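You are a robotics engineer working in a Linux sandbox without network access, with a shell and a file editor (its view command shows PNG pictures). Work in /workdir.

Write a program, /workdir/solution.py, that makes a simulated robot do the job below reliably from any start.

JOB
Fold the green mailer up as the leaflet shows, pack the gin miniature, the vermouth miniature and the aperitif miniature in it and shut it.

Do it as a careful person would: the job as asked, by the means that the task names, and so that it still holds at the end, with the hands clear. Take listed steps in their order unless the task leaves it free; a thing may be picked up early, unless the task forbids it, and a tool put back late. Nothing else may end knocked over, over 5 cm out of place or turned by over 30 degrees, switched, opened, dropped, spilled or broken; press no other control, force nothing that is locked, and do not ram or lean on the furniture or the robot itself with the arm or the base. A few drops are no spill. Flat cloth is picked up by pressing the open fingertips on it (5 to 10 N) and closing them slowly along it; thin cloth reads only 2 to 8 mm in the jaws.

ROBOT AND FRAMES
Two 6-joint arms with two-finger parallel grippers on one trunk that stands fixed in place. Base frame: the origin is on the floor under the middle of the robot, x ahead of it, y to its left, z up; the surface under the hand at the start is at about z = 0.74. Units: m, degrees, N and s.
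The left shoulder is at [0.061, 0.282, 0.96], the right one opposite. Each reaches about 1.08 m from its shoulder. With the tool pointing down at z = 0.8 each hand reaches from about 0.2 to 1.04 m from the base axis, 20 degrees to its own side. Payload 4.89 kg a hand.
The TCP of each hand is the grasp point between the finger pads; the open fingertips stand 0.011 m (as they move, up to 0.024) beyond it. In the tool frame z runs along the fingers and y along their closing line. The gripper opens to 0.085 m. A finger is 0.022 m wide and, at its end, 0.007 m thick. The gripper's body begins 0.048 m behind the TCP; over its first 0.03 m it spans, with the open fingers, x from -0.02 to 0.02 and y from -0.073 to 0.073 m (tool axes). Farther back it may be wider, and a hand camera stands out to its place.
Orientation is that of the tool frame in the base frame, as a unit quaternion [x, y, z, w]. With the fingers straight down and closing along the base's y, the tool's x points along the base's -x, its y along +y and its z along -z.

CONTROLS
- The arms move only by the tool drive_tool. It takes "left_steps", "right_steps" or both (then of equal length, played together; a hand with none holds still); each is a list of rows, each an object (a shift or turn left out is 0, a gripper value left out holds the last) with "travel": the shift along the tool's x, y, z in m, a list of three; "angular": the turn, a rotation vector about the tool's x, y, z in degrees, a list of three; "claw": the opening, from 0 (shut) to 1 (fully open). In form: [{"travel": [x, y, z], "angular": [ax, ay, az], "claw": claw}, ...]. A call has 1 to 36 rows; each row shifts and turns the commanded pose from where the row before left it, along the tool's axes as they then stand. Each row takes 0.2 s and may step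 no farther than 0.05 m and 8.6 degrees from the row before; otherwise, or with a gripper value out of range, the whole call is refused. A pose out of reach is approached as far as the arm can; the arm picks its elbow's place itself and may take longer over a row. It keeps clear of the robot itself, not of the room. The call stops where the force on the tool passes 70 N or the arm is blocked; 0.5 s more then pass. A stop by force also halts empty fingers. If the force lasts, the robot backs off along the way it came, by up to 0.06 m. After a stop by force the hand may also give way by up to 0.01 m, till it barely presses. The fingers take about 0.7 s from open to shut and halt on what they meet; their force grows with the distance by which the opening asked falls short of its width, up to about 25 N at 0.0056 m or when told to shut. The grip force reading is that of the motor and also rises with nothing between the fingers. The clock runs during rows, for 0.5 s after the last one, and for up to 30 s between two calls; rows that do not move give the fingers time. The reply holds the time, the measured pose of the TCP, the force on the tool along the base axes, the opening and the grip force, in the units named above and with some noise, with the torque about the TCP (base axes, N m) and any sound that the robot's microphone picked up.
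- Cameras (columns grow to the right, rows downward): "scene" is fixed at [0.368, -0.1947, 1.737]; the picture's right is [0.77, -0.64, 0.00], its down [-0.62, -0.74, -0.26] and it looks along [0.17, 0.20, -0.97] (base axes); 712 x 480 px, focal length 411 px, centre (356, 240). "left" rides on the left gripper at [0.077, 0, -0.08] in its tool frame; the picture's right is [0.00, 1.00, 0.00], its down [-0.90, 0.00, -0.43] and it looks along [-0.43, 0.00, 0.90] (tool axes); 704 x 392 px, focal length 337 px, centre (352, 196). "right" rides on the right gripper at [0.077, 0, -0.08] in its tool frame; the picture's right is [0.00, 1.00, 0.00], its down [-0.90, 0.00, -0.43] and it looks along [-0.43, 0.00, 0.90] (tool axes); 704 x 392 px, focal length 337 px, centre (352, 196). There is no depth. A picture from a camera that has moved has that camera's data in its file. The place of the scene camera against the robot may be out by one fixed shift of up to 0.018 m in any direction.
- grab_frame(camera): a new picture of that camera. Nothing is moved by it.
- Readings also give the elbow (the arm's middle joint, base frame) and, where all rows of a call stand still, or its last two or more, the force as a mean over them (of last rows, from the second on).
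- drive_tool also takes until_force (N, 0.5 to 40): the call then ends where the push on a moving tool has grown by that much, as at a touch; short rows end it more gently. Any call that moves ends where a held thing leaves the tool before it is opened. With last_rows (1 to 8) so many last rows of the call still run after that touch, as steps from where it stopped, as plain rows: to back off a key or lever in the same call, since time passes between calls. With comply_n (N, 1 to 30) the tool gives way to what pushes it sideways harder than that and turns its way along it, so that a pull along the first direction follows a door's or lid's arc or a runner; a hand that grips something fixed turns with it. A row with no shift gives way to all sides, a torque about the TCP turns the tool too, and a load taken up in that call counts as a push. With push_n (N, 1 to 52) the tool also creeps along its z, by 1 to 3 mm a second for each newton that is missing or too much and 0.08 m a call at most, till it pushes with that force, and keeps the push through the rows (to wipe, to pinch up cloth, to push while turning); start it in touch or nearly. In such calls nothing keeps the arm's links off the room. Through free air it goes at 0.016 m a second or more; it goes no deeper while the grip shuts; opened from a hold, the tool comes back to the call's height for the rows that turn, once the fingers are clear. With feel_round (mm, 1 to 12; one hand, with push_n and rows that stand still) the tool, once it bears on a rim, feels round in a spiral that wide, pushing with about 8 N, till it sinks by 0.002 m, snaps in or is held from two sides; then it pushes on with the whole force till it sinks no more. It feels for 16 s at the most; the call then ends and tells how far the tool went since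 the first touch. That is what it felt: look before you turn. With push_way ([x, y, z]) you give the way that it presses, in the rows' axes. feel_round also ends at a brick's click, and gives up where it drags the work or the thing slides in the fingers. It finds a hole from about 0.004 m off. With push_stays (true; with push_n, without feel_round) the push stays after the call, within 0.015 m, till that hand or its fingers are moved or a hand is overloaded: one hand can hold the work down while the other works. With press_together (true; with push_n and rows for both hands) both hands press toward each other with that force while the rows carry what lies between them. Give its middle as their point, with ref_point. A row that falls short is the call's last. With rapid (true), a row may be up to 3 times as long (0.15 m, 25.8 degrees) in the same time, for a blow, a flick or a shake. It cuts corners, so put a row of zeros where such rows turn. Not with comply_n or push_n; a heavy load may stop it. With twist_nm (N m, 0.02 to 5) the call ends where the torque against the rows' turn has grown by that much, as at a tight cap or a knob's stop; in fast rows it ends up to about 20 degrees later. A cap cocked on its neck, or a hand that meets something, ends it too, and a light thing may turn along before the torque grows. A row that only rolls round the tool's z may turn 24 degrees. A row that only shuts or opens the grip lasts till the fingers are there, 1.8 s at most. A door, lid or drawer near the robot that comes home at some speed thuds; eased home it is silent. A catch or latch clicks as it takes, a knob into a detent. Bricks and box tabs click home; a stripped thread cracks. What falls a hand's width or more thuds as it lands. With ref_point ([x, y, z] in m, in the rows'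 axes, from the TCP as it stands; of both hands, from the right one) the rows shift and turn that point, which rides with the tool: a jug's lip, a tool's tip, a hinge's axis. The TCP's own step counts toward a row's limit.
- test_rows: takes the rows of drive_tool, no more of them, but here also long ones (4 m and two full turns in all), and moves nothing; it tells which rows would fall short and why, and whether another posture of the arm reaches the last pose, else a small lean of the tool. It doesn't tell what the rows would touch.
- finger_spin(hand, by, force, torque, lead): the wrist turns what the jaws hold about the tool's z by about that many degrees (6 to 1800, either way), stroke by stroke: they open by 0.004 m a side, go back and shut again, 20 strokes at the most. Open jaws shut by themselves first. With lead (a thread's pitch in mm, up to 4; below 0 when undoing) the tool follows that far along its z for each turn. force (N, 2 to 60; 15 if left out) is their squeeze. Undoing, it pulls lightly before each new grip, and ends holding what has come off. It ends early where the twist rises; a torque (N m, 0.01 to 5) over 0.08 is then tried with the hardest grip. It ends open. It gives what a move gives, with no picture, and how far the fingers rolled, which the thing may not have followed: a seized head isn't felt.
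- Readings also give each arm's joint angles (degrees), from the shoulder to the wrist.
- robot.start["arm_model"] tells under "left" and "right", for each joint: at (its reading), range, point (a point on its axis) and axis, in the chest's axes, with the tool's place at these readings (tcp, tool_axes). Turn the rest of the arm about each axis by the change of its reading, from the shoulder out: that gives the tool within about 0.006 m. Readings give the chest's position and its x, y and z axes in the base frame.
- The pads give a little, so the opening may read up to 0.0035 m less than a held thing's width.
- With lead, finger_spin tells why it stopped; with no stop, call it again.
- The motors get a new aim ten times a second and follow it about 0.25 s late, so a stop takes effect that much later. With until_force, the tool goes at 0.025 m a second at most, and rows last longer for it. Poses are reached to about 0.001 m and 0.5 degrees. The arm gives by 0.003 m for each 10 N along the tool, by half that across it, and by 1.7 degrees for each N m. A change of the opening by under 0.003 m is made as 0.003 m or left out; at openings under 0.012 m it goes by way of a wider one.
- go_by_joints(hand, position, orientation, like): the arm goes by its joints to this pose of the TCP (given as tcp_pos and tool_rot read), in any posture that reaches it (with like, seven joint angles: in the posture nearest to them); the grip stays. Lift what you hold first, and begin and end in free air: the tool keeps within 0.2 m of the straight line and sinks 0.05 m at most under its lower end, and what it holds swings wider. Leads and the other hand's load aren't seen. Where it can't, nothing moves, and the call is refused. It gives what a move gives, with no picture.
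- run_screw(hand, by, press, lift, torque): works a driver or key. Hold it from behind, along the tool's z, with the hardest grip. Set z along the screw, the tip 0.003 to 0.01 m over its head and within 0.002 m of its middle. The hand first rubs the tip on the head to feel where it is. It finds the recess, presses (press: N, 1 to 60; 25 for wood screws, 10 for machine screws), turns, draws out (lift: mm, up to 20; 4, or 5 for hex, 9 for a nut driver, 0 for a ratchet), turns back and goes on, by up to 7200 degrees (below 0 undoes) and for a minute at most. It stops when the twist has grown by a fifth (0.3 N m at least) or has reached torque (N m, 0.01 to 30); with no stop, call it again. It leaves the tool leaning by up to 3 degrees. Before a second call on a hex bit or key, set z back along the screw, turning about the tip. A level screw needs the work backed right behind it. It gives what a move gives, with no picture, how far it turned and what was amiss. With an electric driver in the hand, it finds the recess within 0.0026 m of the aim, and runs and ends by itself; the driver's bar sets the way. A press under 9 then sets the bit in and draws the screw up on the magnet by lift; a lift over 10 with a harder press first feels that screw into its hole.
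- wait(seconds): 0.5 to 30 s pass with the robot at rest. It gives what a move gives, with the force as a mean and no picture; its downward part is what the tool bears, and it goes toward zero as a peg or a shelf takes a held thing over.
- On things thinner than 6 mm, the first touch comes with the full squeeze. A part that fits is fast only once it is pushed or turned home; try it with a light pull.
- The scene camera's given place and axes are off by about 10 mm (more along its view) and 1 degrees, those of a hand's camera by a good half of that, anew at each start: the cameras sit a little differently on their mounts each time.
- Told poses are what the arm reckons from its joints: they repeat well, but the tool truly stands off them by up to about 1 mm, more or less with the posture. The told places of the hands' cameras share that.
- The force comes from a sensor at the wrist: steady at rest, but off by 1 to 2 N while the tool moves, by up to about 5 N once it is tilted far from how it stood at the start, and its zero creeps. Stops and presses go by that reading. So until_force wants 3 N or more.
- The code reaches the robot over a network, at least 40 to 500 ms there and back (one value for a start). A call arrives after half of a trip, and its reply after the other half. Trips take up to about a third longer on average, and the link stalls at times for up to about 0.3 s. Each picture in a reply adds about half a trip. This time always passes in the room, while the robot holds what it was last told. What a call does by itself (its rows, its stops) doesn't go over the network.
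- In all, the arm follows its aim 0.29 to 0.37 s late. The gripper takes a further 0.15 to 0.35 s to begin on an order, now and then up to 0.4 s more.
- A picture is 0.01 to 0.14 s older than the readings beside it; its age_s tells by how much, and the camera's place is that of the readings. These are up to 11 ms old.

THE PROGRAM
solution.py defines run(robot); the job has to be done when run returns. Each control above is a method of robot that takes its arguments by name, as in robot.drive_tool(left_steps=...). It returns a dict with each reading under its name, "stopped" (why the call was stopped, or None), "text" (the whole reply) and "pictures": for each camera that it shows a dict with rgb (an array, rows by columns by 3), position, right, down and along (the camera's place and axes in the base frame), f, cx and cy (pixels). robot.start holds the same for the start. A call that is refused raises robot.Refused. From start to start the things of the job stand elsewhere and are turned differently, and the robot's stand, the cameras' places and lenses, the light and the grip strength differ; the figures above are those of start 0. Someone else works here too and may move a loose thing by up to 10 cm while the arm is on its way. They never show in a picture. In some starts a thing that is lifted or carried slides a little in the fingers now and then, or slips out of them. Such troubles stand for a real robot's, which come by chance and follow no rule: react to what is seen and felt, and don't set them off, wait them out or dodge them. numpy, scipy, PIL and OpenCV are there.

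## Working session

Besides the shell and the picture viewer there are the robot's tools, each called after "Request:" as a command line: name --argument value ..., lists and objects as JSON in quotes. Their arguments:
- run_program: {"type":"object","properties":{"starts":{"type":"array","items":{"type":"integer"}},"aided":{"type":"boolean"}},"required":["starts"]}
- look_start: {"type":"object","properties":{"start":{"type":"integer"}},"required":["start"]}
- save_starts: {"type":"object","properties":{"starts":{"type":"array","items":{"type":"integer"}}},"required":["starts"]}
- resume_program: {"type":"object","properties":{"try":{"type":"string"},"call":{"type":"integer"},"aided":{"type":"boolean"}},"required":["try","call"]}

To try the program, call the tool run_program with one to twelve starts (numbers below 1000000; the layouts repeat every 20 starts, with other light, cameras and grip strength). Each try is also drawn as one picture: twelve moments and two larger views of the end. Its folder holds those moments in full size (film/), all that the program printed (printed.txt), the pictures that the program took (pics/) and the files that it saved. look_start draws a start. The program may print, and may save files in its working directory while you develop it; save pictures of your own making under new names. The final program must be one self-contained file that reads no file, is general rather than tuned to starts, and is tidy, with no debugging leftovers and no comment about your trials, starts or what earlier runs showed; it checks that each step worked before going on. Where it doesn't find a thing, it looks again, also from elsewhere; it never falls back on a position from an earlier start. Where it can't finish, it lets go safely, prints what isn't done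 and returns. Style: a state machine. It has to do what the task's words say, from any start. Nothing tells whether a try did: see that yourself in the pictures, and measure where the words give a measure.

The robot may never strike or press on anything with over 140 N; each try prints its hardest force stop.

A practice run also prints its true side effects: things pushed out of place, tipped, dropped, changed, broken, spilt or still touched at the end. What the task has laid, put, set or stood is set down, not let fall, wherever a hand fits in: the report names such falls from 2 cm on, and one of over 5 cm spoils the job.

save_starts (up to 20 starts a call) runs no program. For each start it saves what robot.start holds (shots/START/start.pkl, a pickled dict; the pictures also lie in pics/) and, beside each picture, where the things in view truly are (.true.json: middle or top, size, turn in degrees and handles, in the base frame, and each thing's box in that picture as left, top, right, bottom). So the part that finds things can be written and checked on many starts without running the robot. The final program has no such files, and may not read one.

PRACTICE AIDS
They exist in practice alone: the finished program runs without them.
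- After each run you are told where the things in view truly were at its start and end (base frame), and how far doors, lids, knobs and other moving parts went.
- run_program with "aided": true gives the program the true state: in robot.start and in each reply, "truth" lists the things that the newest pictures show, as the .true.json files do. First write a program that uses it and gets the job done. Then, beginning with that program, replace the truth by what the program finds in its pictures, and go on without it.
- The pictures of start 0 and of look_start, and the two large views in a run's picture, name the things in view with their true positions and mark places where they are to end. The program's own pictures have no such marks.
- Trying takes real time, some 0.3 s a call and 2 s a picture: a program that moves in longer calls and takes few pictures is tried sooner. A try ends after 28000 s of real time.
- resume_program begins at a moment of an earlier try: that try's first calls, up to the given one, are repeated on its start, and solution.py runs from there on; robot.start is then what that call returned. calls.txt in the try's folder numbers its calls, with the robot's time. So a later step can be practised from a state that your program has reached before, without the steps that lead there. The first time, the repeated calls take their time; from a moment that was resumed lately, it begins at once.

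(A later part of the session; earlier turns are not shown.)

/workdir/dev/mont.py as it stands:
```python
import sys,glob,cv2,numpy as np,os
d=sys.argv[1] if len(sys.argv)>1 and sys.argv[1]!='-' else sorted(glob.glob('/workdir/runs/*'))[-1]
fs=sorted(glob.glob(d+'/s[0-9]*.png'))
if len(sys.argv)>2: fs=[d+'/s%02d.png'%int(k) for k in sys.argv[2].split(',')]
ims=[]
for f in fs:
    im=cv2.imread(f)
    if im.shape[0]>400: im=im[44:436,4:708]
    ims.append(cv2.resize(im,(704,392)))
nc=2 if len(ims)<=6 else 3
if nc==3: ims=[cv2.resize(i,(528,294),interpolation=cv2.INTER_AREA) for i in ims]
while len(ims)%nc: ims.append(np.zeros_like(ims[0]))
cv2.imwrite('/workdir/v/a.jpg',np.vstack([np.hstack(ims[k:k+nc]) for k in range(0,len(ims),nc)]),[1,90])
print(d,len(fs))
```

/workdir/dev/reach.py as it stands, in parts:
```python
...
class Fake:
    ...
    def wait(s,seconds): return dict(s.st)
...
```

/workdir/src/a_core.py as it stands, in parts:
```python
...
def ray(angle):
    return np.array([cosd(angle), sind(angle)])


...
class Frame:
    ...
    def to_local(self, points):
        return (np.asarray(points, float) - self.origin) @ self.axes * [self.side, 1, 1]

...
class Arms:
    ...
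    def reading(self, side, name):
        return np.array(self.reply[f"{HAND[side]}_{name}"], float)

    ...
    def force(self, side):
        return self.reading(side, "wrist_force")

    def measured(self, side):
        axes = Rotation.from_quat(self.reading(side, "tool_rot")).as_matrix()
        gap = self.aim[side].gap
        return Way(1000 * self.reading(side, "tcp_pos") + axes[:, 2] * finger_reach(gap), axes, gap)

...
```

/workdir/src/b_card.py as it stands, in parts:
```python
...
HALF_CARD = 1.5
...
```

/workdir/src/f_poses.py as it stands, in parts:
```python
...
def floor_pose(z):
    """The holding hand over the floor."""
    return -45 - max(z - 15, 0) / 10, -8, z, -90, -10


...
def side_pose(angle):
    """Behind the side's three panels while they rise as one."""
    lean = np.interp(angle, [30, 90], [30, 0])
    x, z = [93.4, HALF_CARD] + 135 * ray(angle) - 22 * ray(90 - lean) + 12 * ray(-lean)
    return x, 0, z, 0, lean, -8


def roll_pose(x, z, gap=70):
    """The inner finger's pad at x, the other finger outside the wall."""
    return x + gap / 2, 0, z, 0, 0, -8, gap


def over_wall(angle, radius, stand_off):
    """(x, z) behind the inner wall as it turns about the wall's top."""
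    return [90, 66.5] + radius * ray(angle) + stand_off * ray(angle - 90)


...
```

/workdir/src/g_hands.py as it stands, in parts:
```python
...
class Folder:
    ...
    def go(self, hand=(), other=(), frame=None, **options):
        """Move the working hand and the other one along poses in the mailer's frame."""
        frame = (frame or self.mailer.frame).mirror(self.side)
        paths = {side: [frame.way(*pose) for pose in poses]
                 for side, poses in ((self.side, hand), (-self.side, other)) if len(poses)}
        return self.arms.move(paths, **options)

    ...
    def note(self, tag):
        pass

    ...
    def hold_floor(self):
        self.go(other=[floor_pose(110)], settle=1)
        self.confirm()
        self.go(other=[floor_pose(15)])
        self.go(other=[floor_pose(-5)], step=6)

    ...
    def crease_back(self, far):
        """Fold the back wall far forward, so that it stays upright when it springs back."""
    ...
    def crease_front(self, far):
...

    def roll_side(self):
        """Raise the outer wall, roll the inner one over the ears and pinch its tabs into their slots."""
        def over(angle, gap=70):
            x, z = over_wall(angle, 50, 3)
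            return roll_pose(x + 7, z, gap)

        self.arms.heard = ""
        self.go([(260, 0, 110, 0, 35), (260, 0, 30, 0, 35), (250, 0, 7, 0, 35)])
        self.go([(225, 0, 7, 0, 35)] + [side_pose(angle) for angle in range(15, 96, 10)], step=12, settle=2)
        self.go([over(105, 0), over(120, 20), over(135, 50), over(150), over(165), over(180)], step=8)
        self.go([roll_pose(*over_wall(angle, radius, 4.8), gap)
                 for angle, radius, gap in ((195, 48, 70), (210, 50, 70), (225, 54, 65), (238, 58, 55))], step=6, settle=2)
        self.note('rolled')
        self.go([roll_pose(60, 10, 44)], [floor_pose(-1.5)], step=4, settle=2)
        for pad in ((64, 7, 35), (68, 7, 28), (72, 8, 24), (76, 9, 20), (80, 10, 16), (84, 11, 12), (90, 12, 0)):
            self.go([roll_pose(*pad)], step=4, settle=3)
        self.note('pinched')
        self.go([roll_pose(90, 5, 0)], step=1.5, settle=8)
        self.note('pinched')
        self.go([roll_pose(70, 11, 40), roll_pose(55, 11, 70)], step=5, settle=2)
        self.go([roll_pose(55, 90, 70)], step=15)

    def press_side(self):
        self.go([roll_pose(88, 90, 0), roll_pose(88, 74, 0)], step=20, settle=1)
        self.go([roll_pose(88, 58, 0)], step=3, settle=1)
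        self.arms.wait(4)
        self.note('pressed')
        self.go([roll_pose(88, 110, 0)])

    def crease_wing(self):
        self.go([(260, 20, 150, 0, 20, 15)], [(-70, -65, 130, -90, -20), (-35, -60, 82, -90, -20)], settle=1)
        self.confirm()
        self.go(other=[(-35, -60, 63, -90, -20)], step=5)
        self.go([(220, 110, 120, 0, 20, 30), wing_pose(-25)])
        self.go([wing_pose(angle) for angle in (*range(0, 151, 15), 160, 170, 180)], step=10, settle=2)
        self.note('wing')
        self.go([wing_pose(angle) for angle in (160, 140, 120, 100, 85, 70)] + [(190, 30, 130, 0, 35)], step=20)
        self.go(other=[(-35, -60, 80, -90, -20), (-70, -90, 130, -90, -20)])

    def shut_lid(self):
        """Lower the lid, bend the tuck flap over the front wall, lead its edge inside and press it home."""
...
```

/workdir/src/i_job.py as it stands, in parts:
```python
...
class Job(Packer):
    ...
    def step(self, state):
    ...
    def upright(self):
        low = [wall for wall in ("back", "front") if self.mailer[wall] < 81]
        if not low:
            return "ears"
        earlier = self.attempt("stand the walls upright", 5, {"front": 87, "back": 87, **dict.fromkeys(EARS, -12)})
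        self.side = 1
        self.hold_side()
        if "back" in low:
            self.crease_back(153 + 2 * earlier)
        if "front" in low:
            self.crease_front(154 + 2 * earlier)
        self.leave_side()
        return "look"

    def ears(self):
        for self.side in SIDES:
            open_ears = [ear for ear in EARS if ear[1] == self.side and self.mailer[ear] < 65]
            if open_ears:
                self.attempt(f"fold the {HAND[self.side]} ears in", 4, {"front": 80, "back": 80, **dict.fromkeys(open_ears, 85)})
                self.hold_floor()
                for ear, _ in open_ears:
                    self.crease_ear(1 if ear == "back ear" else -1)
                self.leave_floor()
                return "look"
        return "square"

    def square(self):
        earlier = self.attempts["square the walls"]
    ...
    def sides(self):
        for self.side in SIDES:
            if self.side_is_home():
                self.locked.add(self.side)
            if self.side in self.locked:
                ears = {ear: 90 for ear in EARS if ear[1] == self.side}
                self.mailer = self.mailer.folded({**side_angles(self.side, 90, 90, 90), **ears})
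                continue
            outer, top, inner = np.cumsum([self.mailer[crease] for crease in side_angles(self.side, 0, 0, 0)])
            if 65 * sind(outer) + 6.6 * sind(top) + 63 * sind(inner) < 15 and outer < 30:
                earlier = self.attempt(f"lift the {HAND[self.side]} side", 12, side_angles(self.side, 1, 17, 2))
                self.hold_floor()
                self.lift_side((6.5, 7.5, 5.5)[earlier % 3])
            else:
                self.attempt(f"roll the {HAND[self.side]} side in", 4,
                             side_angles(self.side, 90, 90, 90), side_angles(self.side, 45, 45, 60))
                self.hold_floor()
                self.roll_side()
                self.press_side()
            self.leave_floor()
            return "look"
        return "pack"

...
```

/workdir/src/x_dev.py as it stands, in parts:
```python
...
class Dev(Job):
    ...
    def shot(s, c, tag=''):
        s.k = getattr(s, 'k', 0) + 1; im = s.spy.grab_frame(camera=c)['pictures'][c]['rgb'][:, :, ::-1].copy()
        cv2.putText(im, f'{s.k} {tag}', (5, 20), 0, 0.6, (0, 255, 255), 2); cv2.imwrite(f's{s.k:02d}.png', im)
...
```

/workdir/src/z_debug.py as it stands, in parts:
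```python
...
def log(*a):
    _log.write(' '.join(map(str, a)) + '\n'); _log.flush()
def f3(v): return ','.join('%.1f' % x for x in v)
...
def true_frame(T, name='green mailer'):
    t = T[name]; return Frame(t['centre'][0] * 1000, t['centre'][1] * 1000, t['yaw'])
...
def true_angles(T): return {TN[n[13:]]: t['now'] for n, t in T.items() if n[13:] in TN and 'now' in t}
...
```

```bash
cd /workdir && cut -c1-220 runs/073_start8/log.txt | head -90; echo; cut -c1-220 runs/074_start8/log.txt
```

```text
  #20 picked aperitif r 192.9,249.5,45.2 F -0.5,-0.2,-0.5 w44 | l -305.5,-393.4,289.5 F 0.0,0.0,-0.2  
  #21 carried r 155.1,287.6,44.7 F 0.2,0.3,-1.4 w44 | l -305.5,-393.4,289.5 F -0.2,-0.3,-0.6  
  #23 down r 155.3,287.8,8.0 F -0.6,0.6,0.6 w44 | l -305.5,-393.4,289.5 F -0.4,0.0,-0.3  
#29 place 539,36,-128  || err 0.3,-0.5,-0.4   
  #33 caged r 159.2,70.4,-0.0 F 0.2,-0.1,0.1 | l -158.4,-71.9,-0.3 F -0.1,0.0,-0.4  
  #34 pushed r 96.5,188.3,-0.1 F 0.0,-0.2,0.1 | l -56.1,-123.1,-0.2 F -0.1,-0.6,0.0  
#39 place 548,0,-91  || err -0.2,-0.9,-0.5   
  #46 bear 0.5 missing 8.0 r 22.3,-135.4,-0.2 F 0.1,-1.8,2.3 | l 21.7,79.9,5.2 F -2.1,-2.3,22.1  
  #47 bear 3.0 missing 7.6 r 22.1,-134.1,0.1 F 0.6,-2.7,2.9 | l 21.7,79.9,5.2 F -1.7,-2.1,22.5  
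  #48 bear 5.5 missing 2.7 r 22.2,-134.0,0.2 F -1.3,-8.7,4.5 | l 21.7,80.0,5.2 F -1.9,-2.2,21.8  
  #49 bear 6.7 missing 0.7 r 22.2,-133.5,-0.1 F -0.8,-10.5,4.2 | l 21.8,80.4,5.2 F -1.3,-1.1,21.2  
  #50 lifted 6.2 r 22.4,-132.3,11.1 F 0.2,-6.5,0.0 | l 21.9,80.9,5.1 F -0.9,1.1,20.7 B=3 
  #51 lifted 8.7 r 22.5,-131.4,20.0 F 0.4,-9.0,-0.1 | l 21.9,81.0,5.1 F -0.7,1.5,20.3 B=6 F=2 
  #52 lifted 10.1 r 22.6,-97.5,107.1 F 0.3,-9.4,4.5 | l 22.3,81.6,5.2 F -0.2,3.6,20.2 B=32 F=9 lO=2 rO=2 
  #55 floor down r 22.6,-113.5,10.6 F -0.7,-2.8,1.2 | l 0.9,1.4,7.8 F -0.5,-3.6,21.2 B=10 F=26 
  #57 front r 32.5,-136.1,79.2 F -0.6,-0.6,1.2 | l 0.9,2.1,7.9 F -0.6,-0.8,19.9 F=44 
#66 walls 555,0,-89 B=38 F=43 || err -0.4,0.2,0.4 B=37 rO=0  
  #76 back r -19.8,18.2,33.2 F -1.5,1.8,10.2 | l -147.6,0.5,7.6 F 0.1,-3.3,24.6 B=148 L=2 T=2 lBE=-28 lO=-0 rBE=-28 
  #81 front r -24.7,-27.4,28.6 F 0.9,-2.9,10.6 | l -147.7,1.0,7.4 F -0.4,-0.8,24.2 B=86 F=147 lBE=-12 lFE=-25 rFE=-25 
#88 upright 557,1,-88 B=87 F=88 lBE=-13 lFE=-11 rBE=-13 rFE=-10 || err -0.5,-0.2,-0.1 F=87 lFE=-10 rBE=-12 rFE=-10  
  #94 ear r 51.4,35.6,12.7 F -1.1,-0.9,2.2 | l -44.5,-7.6,3.7 F -3.2,-5.9,25.4 B=80 F=83 rBE=158 
  #97 ear r 51.6,-36.1,10.7 F 1.3,-0.0,0.1 | l -44.2,-6.9,3.8 F -2.3,-4.5,24.2 B=78 rBE=86 rFE=166 
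#103 ears 557,2,-88 B=79 F=80 rBE=88 rFE=88 || err 0.2,-0.7,-0.3 F=79 rFE=87  
  #109 ear l 50.2,37.4,13.9 F 1.3,-0.5,-0.2 | r -45.6,-9.3,3.6 F -1.1,-5.3,27.2 lBE=160 
  #112 ear l 50.4,-34.2,11.6 F 0.1,0.3,-0.4 | r -45.6,-8.9,3.8 F -0.8,-3.2,26.9 F=83 lBE=87 lFE=163 
#118 ears 558,2,-88 lBE=86 lFE=83 || err -0.9,-0.4,-0.3 F=80 lFE=85  
#133 square 558,2,-88 B=89 F=87 || err 0.1,-0.4,-0.3 B=88 F=86  
  #141 bear 0.5 missing 6.9 r 240.2,-1.9,-0.3 F 0.5,0.9,1.8 | l -45.0,-7.0,3.8 F -2.0,-5.8,24.2  
  #142 bear 3.0 missing 1.0 r 239.4,-1.3,-0.4 F 7.0,0.2,2.7 | l -45.0,-7.0,3.8 F -2.2,-5.5,23.9  
  #143 bear 3.6 missing 1.4 r 239.4,-1.2,-0.4 F 6.6,0.3,2.6 | l -45.1,-6.9,3.8 F -2.4,-5.7,24.0  
  #144 bear 4.2 missing -1.0 r 239.4,-1.3,-0.3 F 8.7,2.4,2.2 | l -45.1,-6.9,3.8 F -2.4,-5.6,23.8  
  #145 lifted 8.3 r 238.9,-1.0,8.4 F 8.5,-0.1,0.1 | l -45.2,-6.7,3.8 F -2.9,-5.2,23.9 rI=2 rT=2 
  #146 lifted 4.4 r 238.2,-1.4,15.2 F 4.3,1.5,1.0 | l -45.2,-6.6,3.8 F -2.5,-5.4,23.9 rI=4 rO=2 rT=4 
  #147 lifted 6.8 r 233.9,-1.4,28.9 F 6.7,2.0,2.0 | l -45.2,-6.6,3.8 F -2.5,-4.7,23.8 rI=11 rT=11 
  #148 first r 233.9,-1.6,28.9 F 6.8,2.0,1.8 | l -45.1,-6.5,3.8 F -2.7,-4.9,24.1  
  #149 let go r 243.0,-1.4,0.7 F -0.4,0.1,0.5 | l -45.1,-6.5,3.8 F -2.7,-4.6,24.0 rI=1 rO=1 rT=1 
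  #150 second r 190.2,-1.5,79.3 F 1.2,0.1,-0.3 | l -45.2,-6.3,3.8 F -2.7,-4.6,23.7 rI=15 rO=15 rT=44 
  #151 left r 256.0,-1.3,109.8 F -0.5,-0.1,0.4 | l -45.2,-6.3,3.8 F -2.6,-4.2,23.2 rI=2 
#156 sides 558,2,-88 rT=17 || err -0.4,-0.7,-0.3 rT=18  
  #164 rolled r 83.3,-1.9,19.3 F -1.2,0.5,1.6 w56 | l -45.4,-6.4,3.8 F -2.4,-5.1,23.7 rBE=89 rFE=89 rI=72 rO=88 rT=76 
  #174 pinched r 90.9,-0.2,10.5 F 1.6,-0.4,-2.3 w9 | l -45.3,-6.4,4.1 F -2.4,-0.9,14.6 rI=111 rO=90 rT=69 
  #179 pressed r 87.2,-0.2,69.4 F -1.0,-3.7,25.9 | l -44.9,-6.4,4.2 F -0.7,0.9,13.5 rBE=87 rI=74 rO=38 rT=50 
#186 sides 559,2,-88 rI=70 rO=41 rT=46 || err -0.6,0.4,-0.0 rFE=87 rI=65 rO=40 rT=48  
  #194 rolled r 82.2,-1.5,20.9 F -0.3,-1.0,1.8 w55 | l -45.1,-7.1,3.6 F -2.3,-4.5,22.0 B=80 F=82 rBE=104 rFE=105 rI=29 rO=8 rT=137 
  #203 pinched r 89.3,-1.5,11.5 F -1.3,-0.7,1.3 w3 | l -45.1,-7.1,3.7 F -0.3,-1.1,14.5 rBE=90 rFE=91 rI=57 rO=1 rT=125 
  #208 pressed r 87.6,-1.3,58.2 F -0.9,-0.4,0.2 | l -45.0,-7.0,3.7 F -0.6,-0.9,14.7 rBE=94 rFE=94 rI=54 rO=4 rT=126 
#214 sides 559,2,-88 B=81 F=82 rI=60 rO=4 rT=110 || err -0.5,-0.6,-0.2   
  #222 rolled r 81.4,-2.5,19.9 F -1.2,-0.3,0.7 w54 | l -44.7,-7.5,3.8 F -1.9,-4.6,21.6  
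  #231 pinched r 89.0,-1.9,11.1 F 0.2,0.5,0.3 w3 | l -44.7,-7.3,4.0 F -1.5,-1.4,14.4 rBE=92 rFE=92 rI=57 
  #236 pressed r 86.8,-2.3,58.3 F -0.8,0.3,1.6 | l -44.6,-7.0,4.1 F -1.6,-1.2,14.2 F=81 rBE=95 rFE=95 rI=54 
#242 sides 560,2,-88 rT=123 || err -0.5,-0.3,-0.3   
  #250 bear 0.5 missing 9.5 r 237.5,-3.2,-0.4 F -0.4,0.4,2.8 | l -45.4,-7.3,3.7 F -1.8,-5.1,21.8  
  #251 bear 3.0 missing 8.4 r 235.0,-2.9,-0.2 F 0.5,-0.2,2.6 | l -45.4,-7.4,3.7 F -2.2,-4.7,22.1  
  #252 bear 5.5 missing 8.8 r 232.6,-2.8,-0.5 F 0.4,-0.7,2.9 | l -45.4,-7.2,3.7 F -1.8,-4.8,22.3  
  #253 bear 8.0 missing 8.2 r 229.8,-3.2,-0.1 F 0.7,0.3,2.6 | l -45.4,-7.2,3.7 F -2.0,-4.3,22.0  
  #254 bear 10.5 missing 8.4 r 228.1,-2.7,-0.2 F 0.4,-0.0,2.4 | l -45.4,-7.2,3.7 F -1.7,-4.6,22.1  
Setback while rolling the sides in: the card's edge was not felt
  #254 at r 228.1,-2.7,-0.2 F 0.4,-0.0,2.4 | l -45.4,-7.2,3.7 F -1.7,-4.6,22.1  
#263 sides 560,3,-88  || err -0.8,0.1,-0.5   
  #271 bear 0.5 missing 5.1 r 238.5,-0.0,0.1 F -0.7,0.3,0.3 | l -46.0,-5.9,3.8 F -1.6,-5.8,23.8  
  #272 bear 2.8 missing 5.1 r 235.2,-0.0,-0.2 F -0.7,0.0,0.3 | l -46.0,-5.9,3.8 F -1.5,-5.9,23.8  
  #273 bear 5.1 missing 4.7 r 233.4,-0.3,-0.4 F 0.0,0.2,0.9 | l -46.0,-5.8,3.8 F -1.2,-5.4,23.5  
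  #274 bear 7.3 missing 4.9 r 231.6,-0.0,0.2 F -0.5,0.1,0.4 | l -46.0,-5.8,3.8 F -1.5,-5.4,23.6  
  #275 bear 9.5 missing 4.9 r 229.3,-0.5,-0.3 F 0.2,0.7,1.5 | l -46.0,-5.7,3.8 F -1.2,-5.2,23.8  
  #276 bear 11.7 missing 5.1 r 227.3,-0.0,0.2 F -0.7,0.3,0.4 | l -46.0,-5.7,3.8 F -1.3,-4.8,23.4  
Setback while rolling the sides in: the card's edge was not felt
  #276 at r 227.3,-0.0,0.2 F -0.7,0.3,0.4 | l -46.0,-5.7,3.8 F -1.3,-4.8,23.4  
#285 sides 560,3,-89  || err -0.6,-0.6,0.5   
  #293 bear 0.5 missing 6.2 r 238.7,0.4,-0.0 F -0.4,0.3,0.8 | l -45.1,-6.5,3.9 F -1.4,-4.9,21.2  
  #294 bear 3.0 missing 6.1 r 236.0,0.5,-0.0 F -0.4,0.1,0.7 | l -45.1,-6.5,3.9 F -1.5,-4.8,21.7  
  #295 bear 5.5 missing 6.6 r 233.4,-0.2,-0.1 F -1.1,0.2,0.3 | l -45.1,-6.5,3.9 F -1.6,-4.5,21.3  
  #296 bear 8.0 missing 7.0 r 230.8,-0.3,0.1 F -1.7,0.0,0.0 | l -45.1,-6.4,3.9 F -1.5,-4.6,21.2  
  #297 bear 10.5 missing 6.5 r 228.1,-0.2,-0.1 F -0.9,0.6,0.5 | l -45.0,-6.4,3.9 F -1.3,-4.4,21.2  
Setback while rolling the sides in: the card's edge was not felt
  #297 at r 228.1,-0.2,-0.1 F -0.9,0.6,0.5 | l -45.0,-6.4,3.9 F -1.3,-4.4,21.2  
#306 sides 561,2,-89  || err -0.5,-0.4,0.4   
  #314 bear 0.5 missing 8.7 r 238.9,0.1,-0.2 F -0.4,0.7,2.8 | l -46.2,-8.8,3.9 F -1.7,-6.2,26.2  
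  #315 bear 3.0 missing 8.5 r 236.0,0.4,-0.3 F -0.1,-0.2,2.9 | l -46.1,-8.8,3.9 F -1.6,-5.8,26.0  
  #316 bear 5.5 missing 8.5 r 233.9,0.3,-0.4 F -1.1,0.1,1.5 | l -46.1,-8.7,3.9 F -1.6,-6.1,26.0  
  #317 bear 8.0 missing 7.3 r 230.7,0.1,-0.1 F 0.2,-0.1,1.6 | l -46.1,-8.7,3.9 F -1.6,-5.4,26.0  
  #318 bear 10.5 missing 7.6 r 228.6,0.6,-0.0 F -0.7,0.1,0.8 | l -46.1,-8.7,3.9 F -1.3,-5.7,25.8  
Setback while rolling the sides in: the card's edge was not felt
  #318 at r 228.6,0.6,-0.0 F -0.7,0.1,0.8 | l -46.1,-8.7,3.9 F -1.3,-5.7,25.8  
#327 sides 561,2,-89  || err -0.4,-0.1,0.3   
  #335 bear 0.5 missing 5.1 r 237.4,-1.2,-0.2 F 0.8,0.4,2.9 | l -45.9,-6.2,3.7 F -1.8,-5.6,21.8  
  #336 bear 2.8 missing 4.9 r 235.6,-0.6,-0.3 F 0.7,0.2,2.4 | l -45.9,-6.2,3.7 F -1.7,-5.3,21.6  
  #337 bear 5.1 missing 5.1 r 233.7,-1.0,-0.2 F 0.7,0.7,2.7 | l -45.9,-6.1,3.7 F -1.9,-5.0,21.6  
  #338 bear 7.4 missing 6.0 r 230.9,-0.7,-0.2 F -0.6,1.4,2.2 | l -45.9,-6.1,3.7 F -1.3,-5.4,21.7  
  #339 bear 9.9 missing 5.8 r 228.3,-1.2,-0.3 F 0.3,0.1,3.2 | l -45.9,-6.1,3.7 F -1.6,-5.2,22.0  
Setback while rolling the sides in: the card's edge was not felt

  #165 rolled r 83.9,-2.0,19.2 F -2.3,0.5,1.9 w55 | l -46.5,-6.6,3.9 F -1.3,-5.0,22.9 rBE=89 rFE=89 rI=60 rO=88 rT=88 
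  #174 pinched r 91.5,-0.5,10.8 F 5.9,-1.9,-2.7 w9 | l -46.0,-5.8,4.0 F -4.0,2.2,14.2 rI=110 rO=90 rT=71 
  #175 pinched r 91.3,-0.1,9.8 F 7.4,-4.1,13.4 w9 | l -46.1,-5.8,3.9 F -4.2,2.8,13.2  
  #180 pressed r 85.8,0.5,66.7 F -5.5,-0.2,18.8 | l -45.8,-5.9,3.9 F -2.7,2.1,13.9 rI=89 rT=92 heard: click, click
#186 sides 560,1,-88 rI=90 rO=89 rT=89 || err -0.3,-0.3,0.3   heard: click, click
```

View /workdir/start0/pics/000_scene.png

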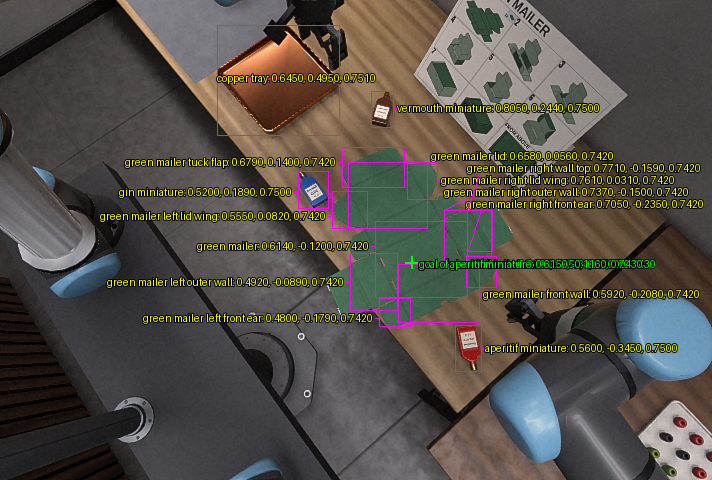

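```bash
cd /workdir && cat > /tmp/e.py <<'E'

def experiment(J):
    s = J; s.side = 1
    def over(angle, gap=70):
        x, z = over_wall(angle, 50, 3)
        return roll_pose(x + 7, z, gap)
    s.hold_floor()
    s.arms.heard = ""
    s.go([(260, 0, 110, 0, 35), (260, 0, 30, 0, 35), (250, 0, 7, 0, 35)])
    s.go([(225, 0, 7, 0, 35)] + [side_pose(angle) for angle in range(15, 96, 10)], step=12, settle=2)
    s.go([over(105, 0), over(120, 20), over(135, 50), over(150), over(165), over(180)], step=8)
    s.go([roll_pose(*over_wall(angle, radius, 4.8), gap)
             for angle, radius, gap in ((195, 48, 70), (210, 50, 70), (225, 54, 65), (238, 58, 55))], step=6, settle=2)
    s.note('rolled')
    s.go([roll_pose(60, 10, 44)], [floor_pose(-1.5)], step=4, settle=2)
    for pad in ((64, 7, 35), (68, 7, 28), (72, 8, 24), (76, 9, 20), (80, 10, 16), (84, 11, 12), (90, 12, 0)):
        s.go([roll_pose(*pad)], step=4, settle=3)
    s.note('pinched')
    for y, z, lean in ((0, 12, -12), (0, 12, -16), (0, 12, -20), (0, 12, -24), (0, 11, -26), (0, 10, -28), (0, 10, -31), (0, 10, -34)):
        s.go([(90, y, z, 0, 0, lean, 0)], step=2, settle=3)
        log(lean, z, f3(s.arms.reading(1, 'moment')*1000))
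        s.note('pinched')
        if lean in (-24, -34): s.shot('left', str(lean)); s.shot('scene')
E
dev/mk -e /tmp/e.py 073_start8 156
```

```text
(no output)
```

Request:
resume_program --try "073_start8" --call 156 --aided true

```text
start 8: the program ran to its end; ended at 416 s after 30 calls; force stops 0; side effects: kit box is still touched; kit box right side is still touched; kit box right roll is still touched; kit box right inner is still touched; picture: runs/075_start8/film.png
truly, at the start (base frame, m): green mailer middle [0.54, 0.036, 0.742], turned -128.0 degrees; gin miniature middle [0.663, 0.4, 0.75], turned -123.0 degrees; green mailer inside top [0.543, 0.033, 0.743], turned -128.0 degrees; vermouth miniature middle [0.771, 0.399, 0.75], turned 171.0 degrees; aperitif miniature middle [0.623, -0.275, 0.75], turned -122.0 degrees; green mailer right lid wing middle [0.617, -0.161, 0.742], turned to -0.0 degrees (shut 90.0, open 0.0); green mailer right back ear middle [0.539, -0.112, 0.742], turned to -0.0 degrees (shut 90.0, open 0.0); green mailer lid middle [0.682, -0.077, 0.742], turned to 0.0 degrees (shut 90.0, open 0.0); green mailer back wall middle [0.612, -0.021, 0.742], turned to -0.1 degrees (shut 90.0, open 0.0); green mailer tuck flap middle [0.75, -0.13, 0.741], turned to 0.0 degrees (shut 90.0, open 0.0); green mailer right outer wall middle [0.462, -0.063, 0.742], turned to -0.0 degrees (shut 90.0, open 0.0); green mailer right wall top middle [0.44, -0.092, 0.742], turned to -0.0 degrees (shut 90.0, open 0.0); green mailer right inner wall middle [0.418, -0.119, 0.742], turned to -0.0 degrees (shut 90.0, open 0.0); green mailer left lid wing middle [0.749, 0.006, 0.742], turned to -0.0 degrees (shut 90.0, open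 0.0); green mailer left back ear middle [0.683, 0.071, 0.742], turned to -0.0 degrees (shut 90.0, open 0.0); green mailer right front ear middle [0.397, 0.0, 0.742], turned to -0.0 degrees (shut 90.0, open 0.0)
truly, at the end (base frame, m): green mailer middle [0.559, 0.002, 0.745], turned -88.0 degrees; gin miniature middle [0.663, 0.4, 0.75], turned -123.0 degrees; green mailer inside top [0.563, 0.002, 0.747], turned -88.0 degrees; vermouth miniature middle [0.771, 0.399, 0.75], turned 171.0 degrees; aperitif miniature middle [0.678, -0.264, 0.75], turned -89.0 degrees; green mailer right outer wall middle [0.559, -0.092, 0.778], turned to 90.3 degrees (shut 90.0, open 0.0); green mailer right inner wall middle [0.559, -0.085, 0.78], turned to 107.3 degrees (shut 90.0, open 0.0); green mailer right front ear middle [0.525, -0.089, 0.776], turned to 89.9 degrees (shut 90.0, open 0.0); green mailer right wall top middle [0.557, -0.088, 0.811], turned to 72.8 degrees (shut 90.0, open 0.0); green mailer left front ear middle [0.519, 0.093, 0.776], turned to 84.9 degrees (shut 90.0, open 0.0); green mailer left back ear middle [0.588, 0.094, 0.78], turned to 86.6 degrees (shut 90.0, open 0.0); green mailer front wall middle [0.496, 0.0, 0.773], turned to 86.0 degrees (shut 90.0, open 0.0); green mailer left outer wall middle [0.555, 0.128, 0.746], turned to 1.2 degrees (shut 90.0, open 0.0); green mailer back wall middle [0.617, 0.003, 0.782], turned to 87.1 degrees (shut 90.0, open 0.0); green mailer right lid wing middle [0.617, -0.103, 0.872], turned to 0.1 degrees (shut 90.0, open 0.0); green mailer lid middle [0.614, 0.003, 0.872], turned to 1.3 degrees (shut 90.0, open 0.0)
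truly, parts that move: green mailer right lid wing turns from 90 (shut) to 0 (open) degrees: -0 at the start, -0 to 0.1 on the way, 0.1 at the end; green mailer right back ear turns from 90 (shut) to 0 (open) degrees: -0 at the start, -0 to 89.8 on the way, 89.8 at the end; green mailer lid turns from 90 (shut) to 0 (open) degrees: 0 at the start, 0 to 1.4 on the way, 1.3 at the end; green mailer back wall turns from 90 (shut) to 0 (open) degrees: -0.1 at the start, -0.1 to 88 on the way, 87.1 at the end; green mailer tuck flap turns from 90 (shut) to 0 (open) degrees: 0 at the start, 0 to 1.3 on the way, 1.3 at the end; green mailer right outer wall turns from 90 (shut) to 0 (open) degrees: -0 at the start, -0 to 90.3 on the way, 90.3 at the end; green mailer right wall top turns from 90 (shut) to 0 (open) degrees: -0 at the start, -0 to 98 on the way, 72.8 at the end; green mailer right inner wall turns from 90 (shut) to 0 (open) degrees: -0 at the start, -0 to 109.4 on the way, 107.3 at the end
```

```bash
cd /workdir && dev/L; python3 dev/mont.py
```

```text
  #165 rolled r 83.4,-2.0,20.2 F -2.1,0.6,2.2 w55 | l -46.2,-6.4,3.8 F -1.4,-4.7,23.1 rBE=89 rFE=89 rI=53 rO=89 rT=94 
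  #174 pinched r 91.1,-0.8,12.1 F 3.0,0.1,-3.3 w9 | l -45.6,-6.4,4.6 F -3.0,-1.1,15.0 rI=109 rT=71 
-12 12 -390.0,290.0,10.0
  #175 pinched r 91.2,-0.4,11.8 F 3.4,0.1,-2.4 w9 | l -45.7,-6.3,4.4 F -3.3,-1.1,14.8  
-16 12 -320.0,280.0,-50.0
  #176 pinched r 91.2,-0.8,11.9 F 4.3,0.7,-2.4 w9 | l -45.6,-6.4,4.4 F -3.1,-0.9,14.8  
-20 12 -380.0,350.0,-40.0
  #177 pinched r 91.0,-0.8,11.9 F 3.9,0.9,-2.4 w9 | l -45.7,-6.5,4.3 F -3.1,-1.1,14.6  
-24 12 -340.0,290.0,10.0
  #178 pinched r 90.9,-0.7,12.3 F 4.2,-0.1,-2.1 w10 | l -45.7,-6.4,4.3 F -3.8,-1.2,14.7  
-26 11 -280.0,360.0,-30.0
  #181 pinched r 91.1,-1.1,11.1 F 4.9,1.0,-0.8 w9 | l -45.7,-6.5,4.2 F -3.7,-1.0,14.3  
-28 10 -300.0,700.0,-40.0
  #182 pinched r 91.0,-1.3,10.6 F 4.6,0.5,-0.7 w9 | l -45.7,-6.5,4.1 F -3.7,-1.3,14.3 rO=90 
-31 10 -320.0,1240.0,-80.0
  #183 pinched r 91.2,-1.2,12.3 F 4.1,1.6,5.0 w9 | l -45.9,-6.7,5.8 F -4.5,-2.2,17.3  
-34 10 -290.0,1600.0,-60.0
  #184 pinched r 91.0,-2.0,14.1 F 4.2,0.8,9.6 w9 | l -45.9,-6.7,7.3 F -4.6,-3.4,21.7 rI=108 rT=73 
/workdir/runs/075_start8 4
```

View /workdir/v/a.jpg

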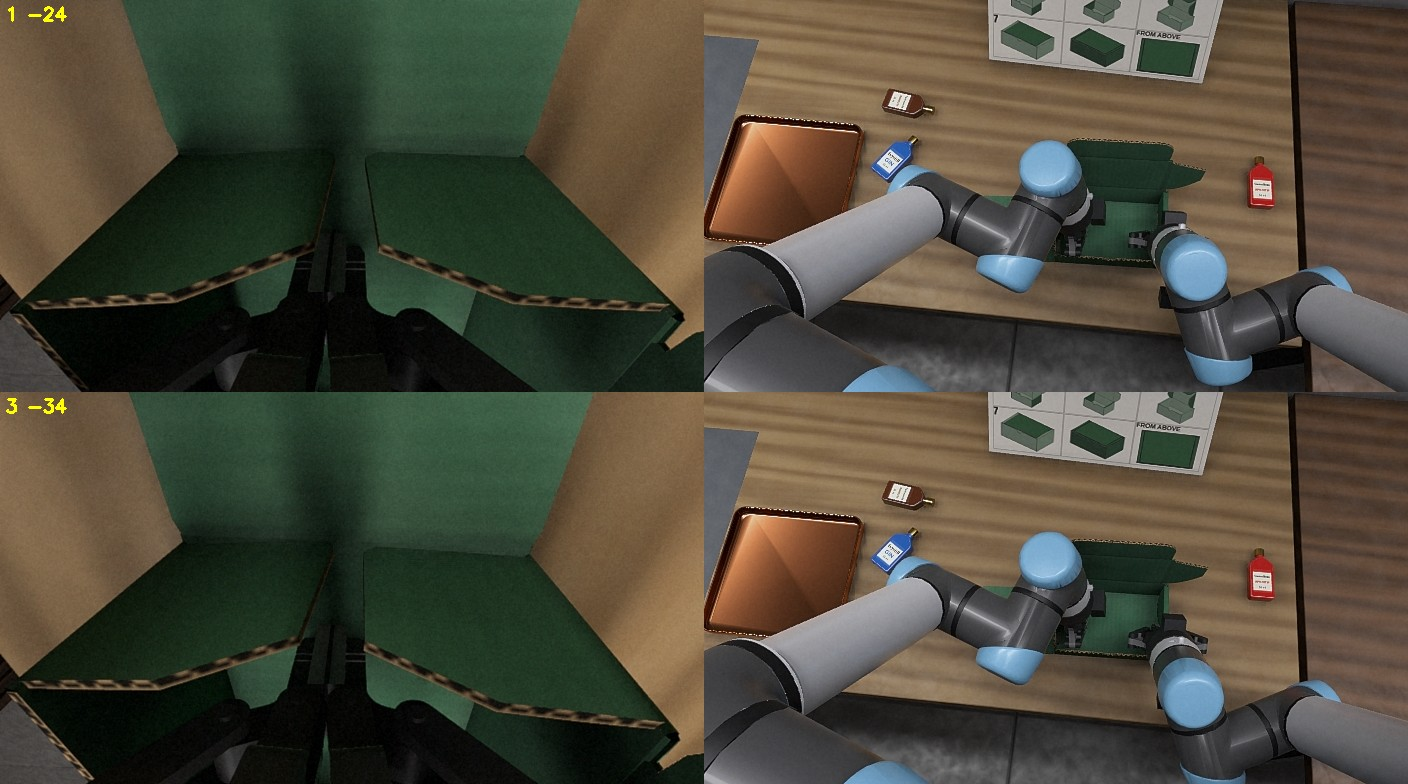

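```bash
cd /workdir && cat > /tmp/e.py <<'E'

def experiment(J):
    s = J; s.side = 1
    def over(angle, gap=70):
        x, z = over_wall(angle, 50, 3)
        return roll_pose(x + 7, z, gap)
    def nt(tag):
        A = true_angles(s.spy.T); F = s.mailer.frame; a = s.arms
        log(tag, f3(F.to_local(a.measured(1).tip)), 'F', f3(a.force(1) @ F.axes), 'w%.1f' % a.gap(1), 'O%.1f T%.1f I%.1f F%.1f B%.1f' % (A['outer', 1], A['top', 1], A['inner', 1], A['front'], A['back']), 'x%.1f' % F.to_local(true_frame(s.spy.T).origin)[0], a.heard)
    s.hold_floor()
    s.arms.heard = ""
    s.go([(260, 0, 110, 0, 35), (260, 0, 30, 0, 35), (250, 0, 7, 0, 35)])
    s.go([(225, 0, 7, 0, 35)] + [side_pose(angle) for angle in range(15, 96, 10)], step=12, settle=2)
    s.go([over(105, 0), over(120, 20), over(135, 50), over(150), over(165), over(180)], step=8, settle=2)
    nt('180')
    s.go([roll_pose(60, 71), roll_pose(84, 72)], step=8, settle=2); nt('slid')
    s.go([roll_pose(84, 66)], step=3, settle=2); nt('p66')
    s.go([roll_pose(84, 62)], step=3, settle=2); nt('p62')
    s.arms.wait(5); nt('dwell')
    s.go([roll_pose(84, 71), roll_pose(60, 70), over(180)], step=8, settle=2); nt('180')
    s.go([roll_pose(*over_wall(angle, radius, 4.8), gap)
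             for angle, radius, gap in ((195, 48, 70), (210, 50, 70), (225, 54, 65), (238, 58, 55))], step=6, settle=2)
    nt('rolled')
    s.go([roll_pose(60, 10, 44)], [floor_pose(-1.5)], step=4, settle=2)
    for pad in ((64, 7, 35), (68, 7, 28), (72, 8, 24), (76, 9, 20), (80, 10, 16), (84, 11, 12), (85.5, 11, 12), (87, 10, 12), (88.5, 9, 12), (90, 9, 0), (84, 9, 13), (70, 11, 40)):
        s.go([roll_pose(*pad)], step=4, settle=3); nt(pad)
E
dev/mk -e /tmp/e.py 073_start8 156
```

```text
(no output)
```

Request:
resume_program --try "073_start8" --call 156 --aided true

```text
start 8: the program ran to its end; ended at 422 s after 29 calls; force stops 0; side effects: kit box is still touched; picture: runs/076_start8/film.png
truly, at the start (base frame, m): green mailer middle [0.54, 0.036, 0.742], turned -128.0 degrees; gin miniature middle [0.663, 0.4, 0.75], turned -123.0 degrees; green mailer inside top [0.543, 0.033, 0.743], turned -128.0 degrees; vermouth miniature middle [0.771, 0.399, 0.75], turned 171.0 degrees; aperitif miniature middle [0.623, -0.275, 0.75], turned -122.0 degrees; green mailer right lid wing middle [0.617, -0.161, 0.742], turned to -0.0 degrees (shut 90.0, open 0.0); green mailer right back ear middle [0.539, -0.112, 0.742], turned to -0.0 degrees (shut 90.0, open 0.0); green mailer lid middle [0.682, -0.077, 0.742], turned to 0.0 degrees (shut 90.0, open 0.0); green mailer back wall middle [0.612, -0.021, 0.742], turned to -0.1 degrees (shut 90.0, open 0.0); green mailer tuck flap middle [0.75, -0.13, 0.741], turned to 0.0 degrees (shut 90.0, open 0.0); green mailer right outer wall middle [0.462, -0.063, 0.742], turned to -0.0 degrees (shut 90.0, open 0.0); green mailer right wall top middle [0.44, -0.092, 0.742], turned to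 -0.0 degrees (shut 90.0, open 0.0); green mailer right inner wall middle [0.418, -0.119, 0.742], turned to -0.0 degrees (shut 90.0, open 0.0); green mailer left lid wing middle [0.749, 0.006, 0.742], turned to -0.0 degrees (shut 90.0, open 0.0); green mailer left back ear middle [0.683, 0.071, 0.742], turned to -0.0 degrees (shut 90.0, open 0.0); green mailer right front ear middle [0.397, 0.0, 0.742], turned to -0.0 degrees (shut 90.0, open 0.0)
truly, at the end (base frame, m): green mailer middle [0.56, 0.001, 0.741], turned -88.0 degrees; gin miniature middle [0.663, 0.4, 0.75], turned -123.0 degrees; green mailer inside top [0.564, 0.001, 0.743], turned -88.0 degrees; vermouth miniature middle [0.771, 0.399, 0.75], turned 171.0 degrees; aperitif miniature middle [0.678, -0.264, 0.75], turned -89.0 degrees; green mailer right inner wall middle [0.564, -0.085, 0.776], turned to 103.2 degrees (shut 90.0, open 0.0); green mailer right outer wall middle [0.564, -0.092, 0.774], turned to 89.7 degrees (shut 90.0, open 0.0); green mailer right front ear middle [0.53, -0.09, 0.774], turned to 89.5 degrees (shut 90.0, open 0.0); green mailer right wall top middle [0.564, -0.089, 0.807], turned to 76.0 degrees (shut 90.0, open 0.0); green mailer right back ear middle [0.598, -0.088, 0.774], turned to 89.5 degrees (shut 90.0, open 0.0); green mailer left front ear middle [0.522, 0.092, 0.774], turned to 84.9 degrees (shut 90.0, open 0.0); green mailer left back ear middle [0.591, 0.094, 0.774], turned to 86.6 degrees (shut 90.0, open 0.0); green mailer front wall middle [0.5, -0.001, 0.774], turned to 87.2 degrees (shut 90.0, open 0.0); green mailer left outer wall middle [0.555, 0.127, 0.742], turned to 0.1 degrees (shut 90.0, open 0.0); green mailer back wall middle [0.621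, 0.003, 0.774], turned to 87.1 degrees (shut 90.0, open 0.0); green mailer left wall top middle [0.554, 0.163, 0.742], turned to 1.0 degrees (shut 90.0, open 0.0)
truly, parts that move: green mailer right lid wing turns from 90 (shut) to 0 (open) degrees: -0 at the start, -0 to 0.1 on the way, 0.1 at the end; green mailer right back ear turns from 90 (shut) to 0 (open) degrees: -0 at the start, -0 to 89.6 on the way, 89.5 at the end; green mailer lid turns from 90 (shut) to 0 (open) degrees: 0 at the start, 0 to 1.4 on the way, 1.4 at the end; green mailer back wall turns from 90 (shut) to 0 (open) degrees: -0.1 at the start, -0.1 to 88 on the way, 87.1 at the end; green mailer tuck flap turns from 90 (shut) to 0 (open) degrees: 0 at the start, 0 to 1.3 on the way, 1.3 at the end; green mailer right outer wall turns from 90 (shut) to 0 (open) degrees: -0 at the start, -0 to 90 on the way, 89.7 at the end; green mailer right wall top turns from 90 (shut) to 0 (open) degrees: -0 at the start, -0 to 97.9 on the way, 76 at the end; green mailer right inner wall turns from 90 (shut) to 0 (open) degrees: -0 at the start, -0 to 109.3 on the way, 103.2 at the end
```

```bash
cd /workdir && dev/L
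```

```text
180 83.9,-2.0,68.6 F -0.4,0.6,1.5 w70.7 O79.1 T88.3 I13.3 F85.9 B87.2 x0.4 
slid 119.7,-1.8,71.3 F -1.0,-0.4,2.3 w70.7 O56.8 T97.9 I11.7 F86.2 B87.2 x0.4 
p66 118.8,-1.8,69.5 F -2.9,-0.2,10.4 w71.6 O56.7 T97.9 I12.0 F86.4 B87.2 x0.4 
p62 117.0,-1.4,67.7 F -5.0,-1.6,16.1 w72.9 O56.3 T97.7 I12.9 F86.7 B87.2 x0.4 
dwell 117.1,-1.0,67.2 F -5.6,-1.3,14.9 w72.9 O55.4 T97.9 I13.2 F87.2 B87.2 x0.4 
180 83.6,-2.0,68.9 F -0.4,0.0,1.2 w70.5 O76.2 T93.8 I9.4 F87.1 B87.0 x0.4 
rolled 83.7,-1.7,19.5 F -1.7,0.4,1.2 w54.8 O87.4 T66.3 I82.7 F87.2 B87.2 x0.4 
(64, 7, 35) 82.2,-1.2,6.1 F -2.2,-0.4,0.3 w34.8 O88.5 T75.0 I84.9 F87.2 B87.2 x0.4 
(68, 7, 28) 83.7,-2.1,6.6 F -0.6,1.0,-0.2 w27.3 O89.4 T77.8 I87.4 F87.2 B87.2 x0.4 
(72, 8, 24) 85.1,-2.6,7.6 F -1.8,-0.2,0.4 w24.3 O89.0 T78.7 I89.0 F87.2 B87.2 x0.4 
(76, 9, 20) 86.1,-2.6,8.5 F -4.8,-0.4,0.0 w20.8 O89.1 T77.8 I92.0 F87.2 B87.2 x0.4 
(80, 10, 16) 87.8,-0.6,9.3 F -0.0,-1.5,-1.9 w16.5 O89.4 T72.6 I100.6 F87.2 B87.2 x0.4 
(84, 11, 12) 89.9,0.1,9.9 F -1.2,-0.4,0.1 w12.4 O89.7 T69.5 I107.4 F87.2 B87.2 x1.4 
(85.5, 11, 12) 90.0,0.1,10.1 F -3.5,-0.2,-0.1 w11.9 O89.8 T69.5 I107.7 F87.2 B87.2 x1.4 
(87, 10, 12) 91.8,0.1,10.1 F -6.6,-0.7,-0.5 w11.9 O89.8 T69.5 I108.7 F87.2 B87.1 x1.4 
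(88.5, 9, 12) 92.5,-0.0,10.0 F -8.5,-0.6,1.7 w12.4 O89.9 T69.4 I109.3 F87.2 B87.1 x1.4 
(90, 9, 0) 91.5,-0.2,10.2 F 4.1,-1.5,8.6 w9.2 O90.0 T70.8 I109.3 F87.2 B87.1 x1.4 
(84, 9, 13) 90.6,0.1,9.0 F -1.3,-0.3,0.6 w12.7 O89.7 T75.5 I103.7 F87.2 B87.1 x1.4 
(70, 11, 40) 89.6,-0.3,11.0 F -0.7,-0.2,0.1 w40.0 O89.7 T76.0 I103.2 F87.2 B87.1 x1.4 
```

```bash
cd /workdir && python3 - <<'E'
import re
p='src/g_hands.py'; s=open(p).read()
a=s.index('    def roll_side(self):'); b=s.index('    def press_side(self):')
s=s[:a]+'''    def roll_side(self):
        """Raise the outer wall and roll the inner one over the ears."""
        def over(angle, gap=70):
            x, z = over_wall(angle, 50, 3)
            return roll_pose(x + 7, z, gap)

        self.go([(260, 0, 110, 0, 35), (260, 0, 30, 0, 35), (250, 0, 7, 0, 35)])
        self.go([(225, 0, 7, 0, 35)] + [side_pose(angle) for angle in range(15, 96, 10)], step=12, settle=2)
        self.go([over(105, 0), over(120, 20), over(135, 50), over(150), over(165), over(180)], step=8)
        self.go([roll_pose(*over_wall(angle, radius, 4.8), gap)
                 for angle, radius, gap in ((195, 48, 70), (210, 50, 70), (225, 54, 65), (238, 58, 55))], step=6, settle=2)
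        self.note('rolled')

    def catch_side(self):
        """Roll a side that has sprung half open: one finger raises the outer wall, the other leads the inner one."""
        outer = min(self.mailer["outer", self.side], 90)
        self.go([(220, 0, 150, 0, 30, -8, 56), astride_pose(outer, 115, 12)], settle=2)
        self.go([astride_pose(outer, 80, 8), astride_pose(outer, 54, 6)], step=8, settle=1)
        self.note('astride')
        self.go([astride_pose(angle, 52, 2) for angle in np.linspace(outer, 90, 7)], step=5, settle=1)
        self.note('raised')
        self.go([roll_pose(*over_wall(angle, radius, 4.8), gap)
                 for angle, radius, gap in ((210, 50, 54), (225, 54, 51), (238, 58, 46))], step=6, settle=2)
        self.note('rolled')

    def pinch_side(self):
        """Lead the inner wall's tabs over the floor; they sink into their slots as the pinch is eased."""
        self.arms.heard = ""
        self.go([roll_pose(60, 10, 44)], [floor_pose(-1.5)], step=4, settle=2)
        for pad in ((64, 7, 35), (68, 7, 28), (72, 8, 24), (76, 9, 20), (80, 10, 16), (84, 11, 12)):
            self.go([roll_pose(*pad)], step=4, settle=3)
        for _ in range(2):
            for pad in ((90, 12, 0), (90, 7, 0), (85.5, 9, 12)):
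                self.go([roll_pose(*pad)], step=2, settle=6)
                self.note('pinched')
        self.go([roll_pose(82, 9, 16), roll_pose(70, 11, 40), roll_pose(55, 11, 70)], step=3, settle=2)
        self.note('pinched')
        self.go([roll_pose(55, 90, 70)], step=15)

'''+s[b:]
open(p,'w').write(s)
p='src/f_poses.py'; s=open(p).read()
s=s.replace('''def over_wall(''','''def astride_pose(angle, length, clearance, gap=56):
    """The outer fingertip behind the outer wall, which is raised by angle, the other one over the inner wall."""
    lean = min(90 - angle, 42)
    x, z = [93.4, HALF_CARD] + length * ray(angle) + (HALF_CARD + clearance) * ray(angle - 90) - gap / 2 * ray(-lean)
    return x, 0, z, 0, lean, -8, gap


def over_wall(''')
open(p,'w').write(s)
p='src/i_job.py'; s=open(p).read()
s=s.replace('''                self.hold_floor()
                self.roll_side()
                self.press_side()
''','''                self.hold_floor()
                if inner - outer > 70:
                    self.catch_side()
                else:
                    self.roll_side()
                self.pinch_side()
                self.press_side()
''')
s=s.replace('''            outer, top, inner = np.cumsum(''','''            if min(self.mailer["front"], self.mailer["back"]) < 83 and self.attempts["square the walls"] < 3:
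                return "square"
            outer, top, inner = np.cumsum(''')
s=s.replace("self.crease_back(153 + 2 * earlier)","self.crease_back(155 + 2 * earlier)").replace("self.crease_front(154 + 2 * earlier)","self.crease_front(157 + 2 * earlier)")
s=s.replace("if self.mailer[wall] < 81]","if self.mailer[wall] < 84 - 2 * self.attempts[\"stand the walls upright\"] + 2]")
open(p,'w').write(s)
E
cat > /tmp/e.py <<'E'

def experiment(J):
    J.state = J.step('sides'); J.step(J.state)
E
dev/mk -e /tmp/e.py 073_start8 186
```

```text
(no output)
```

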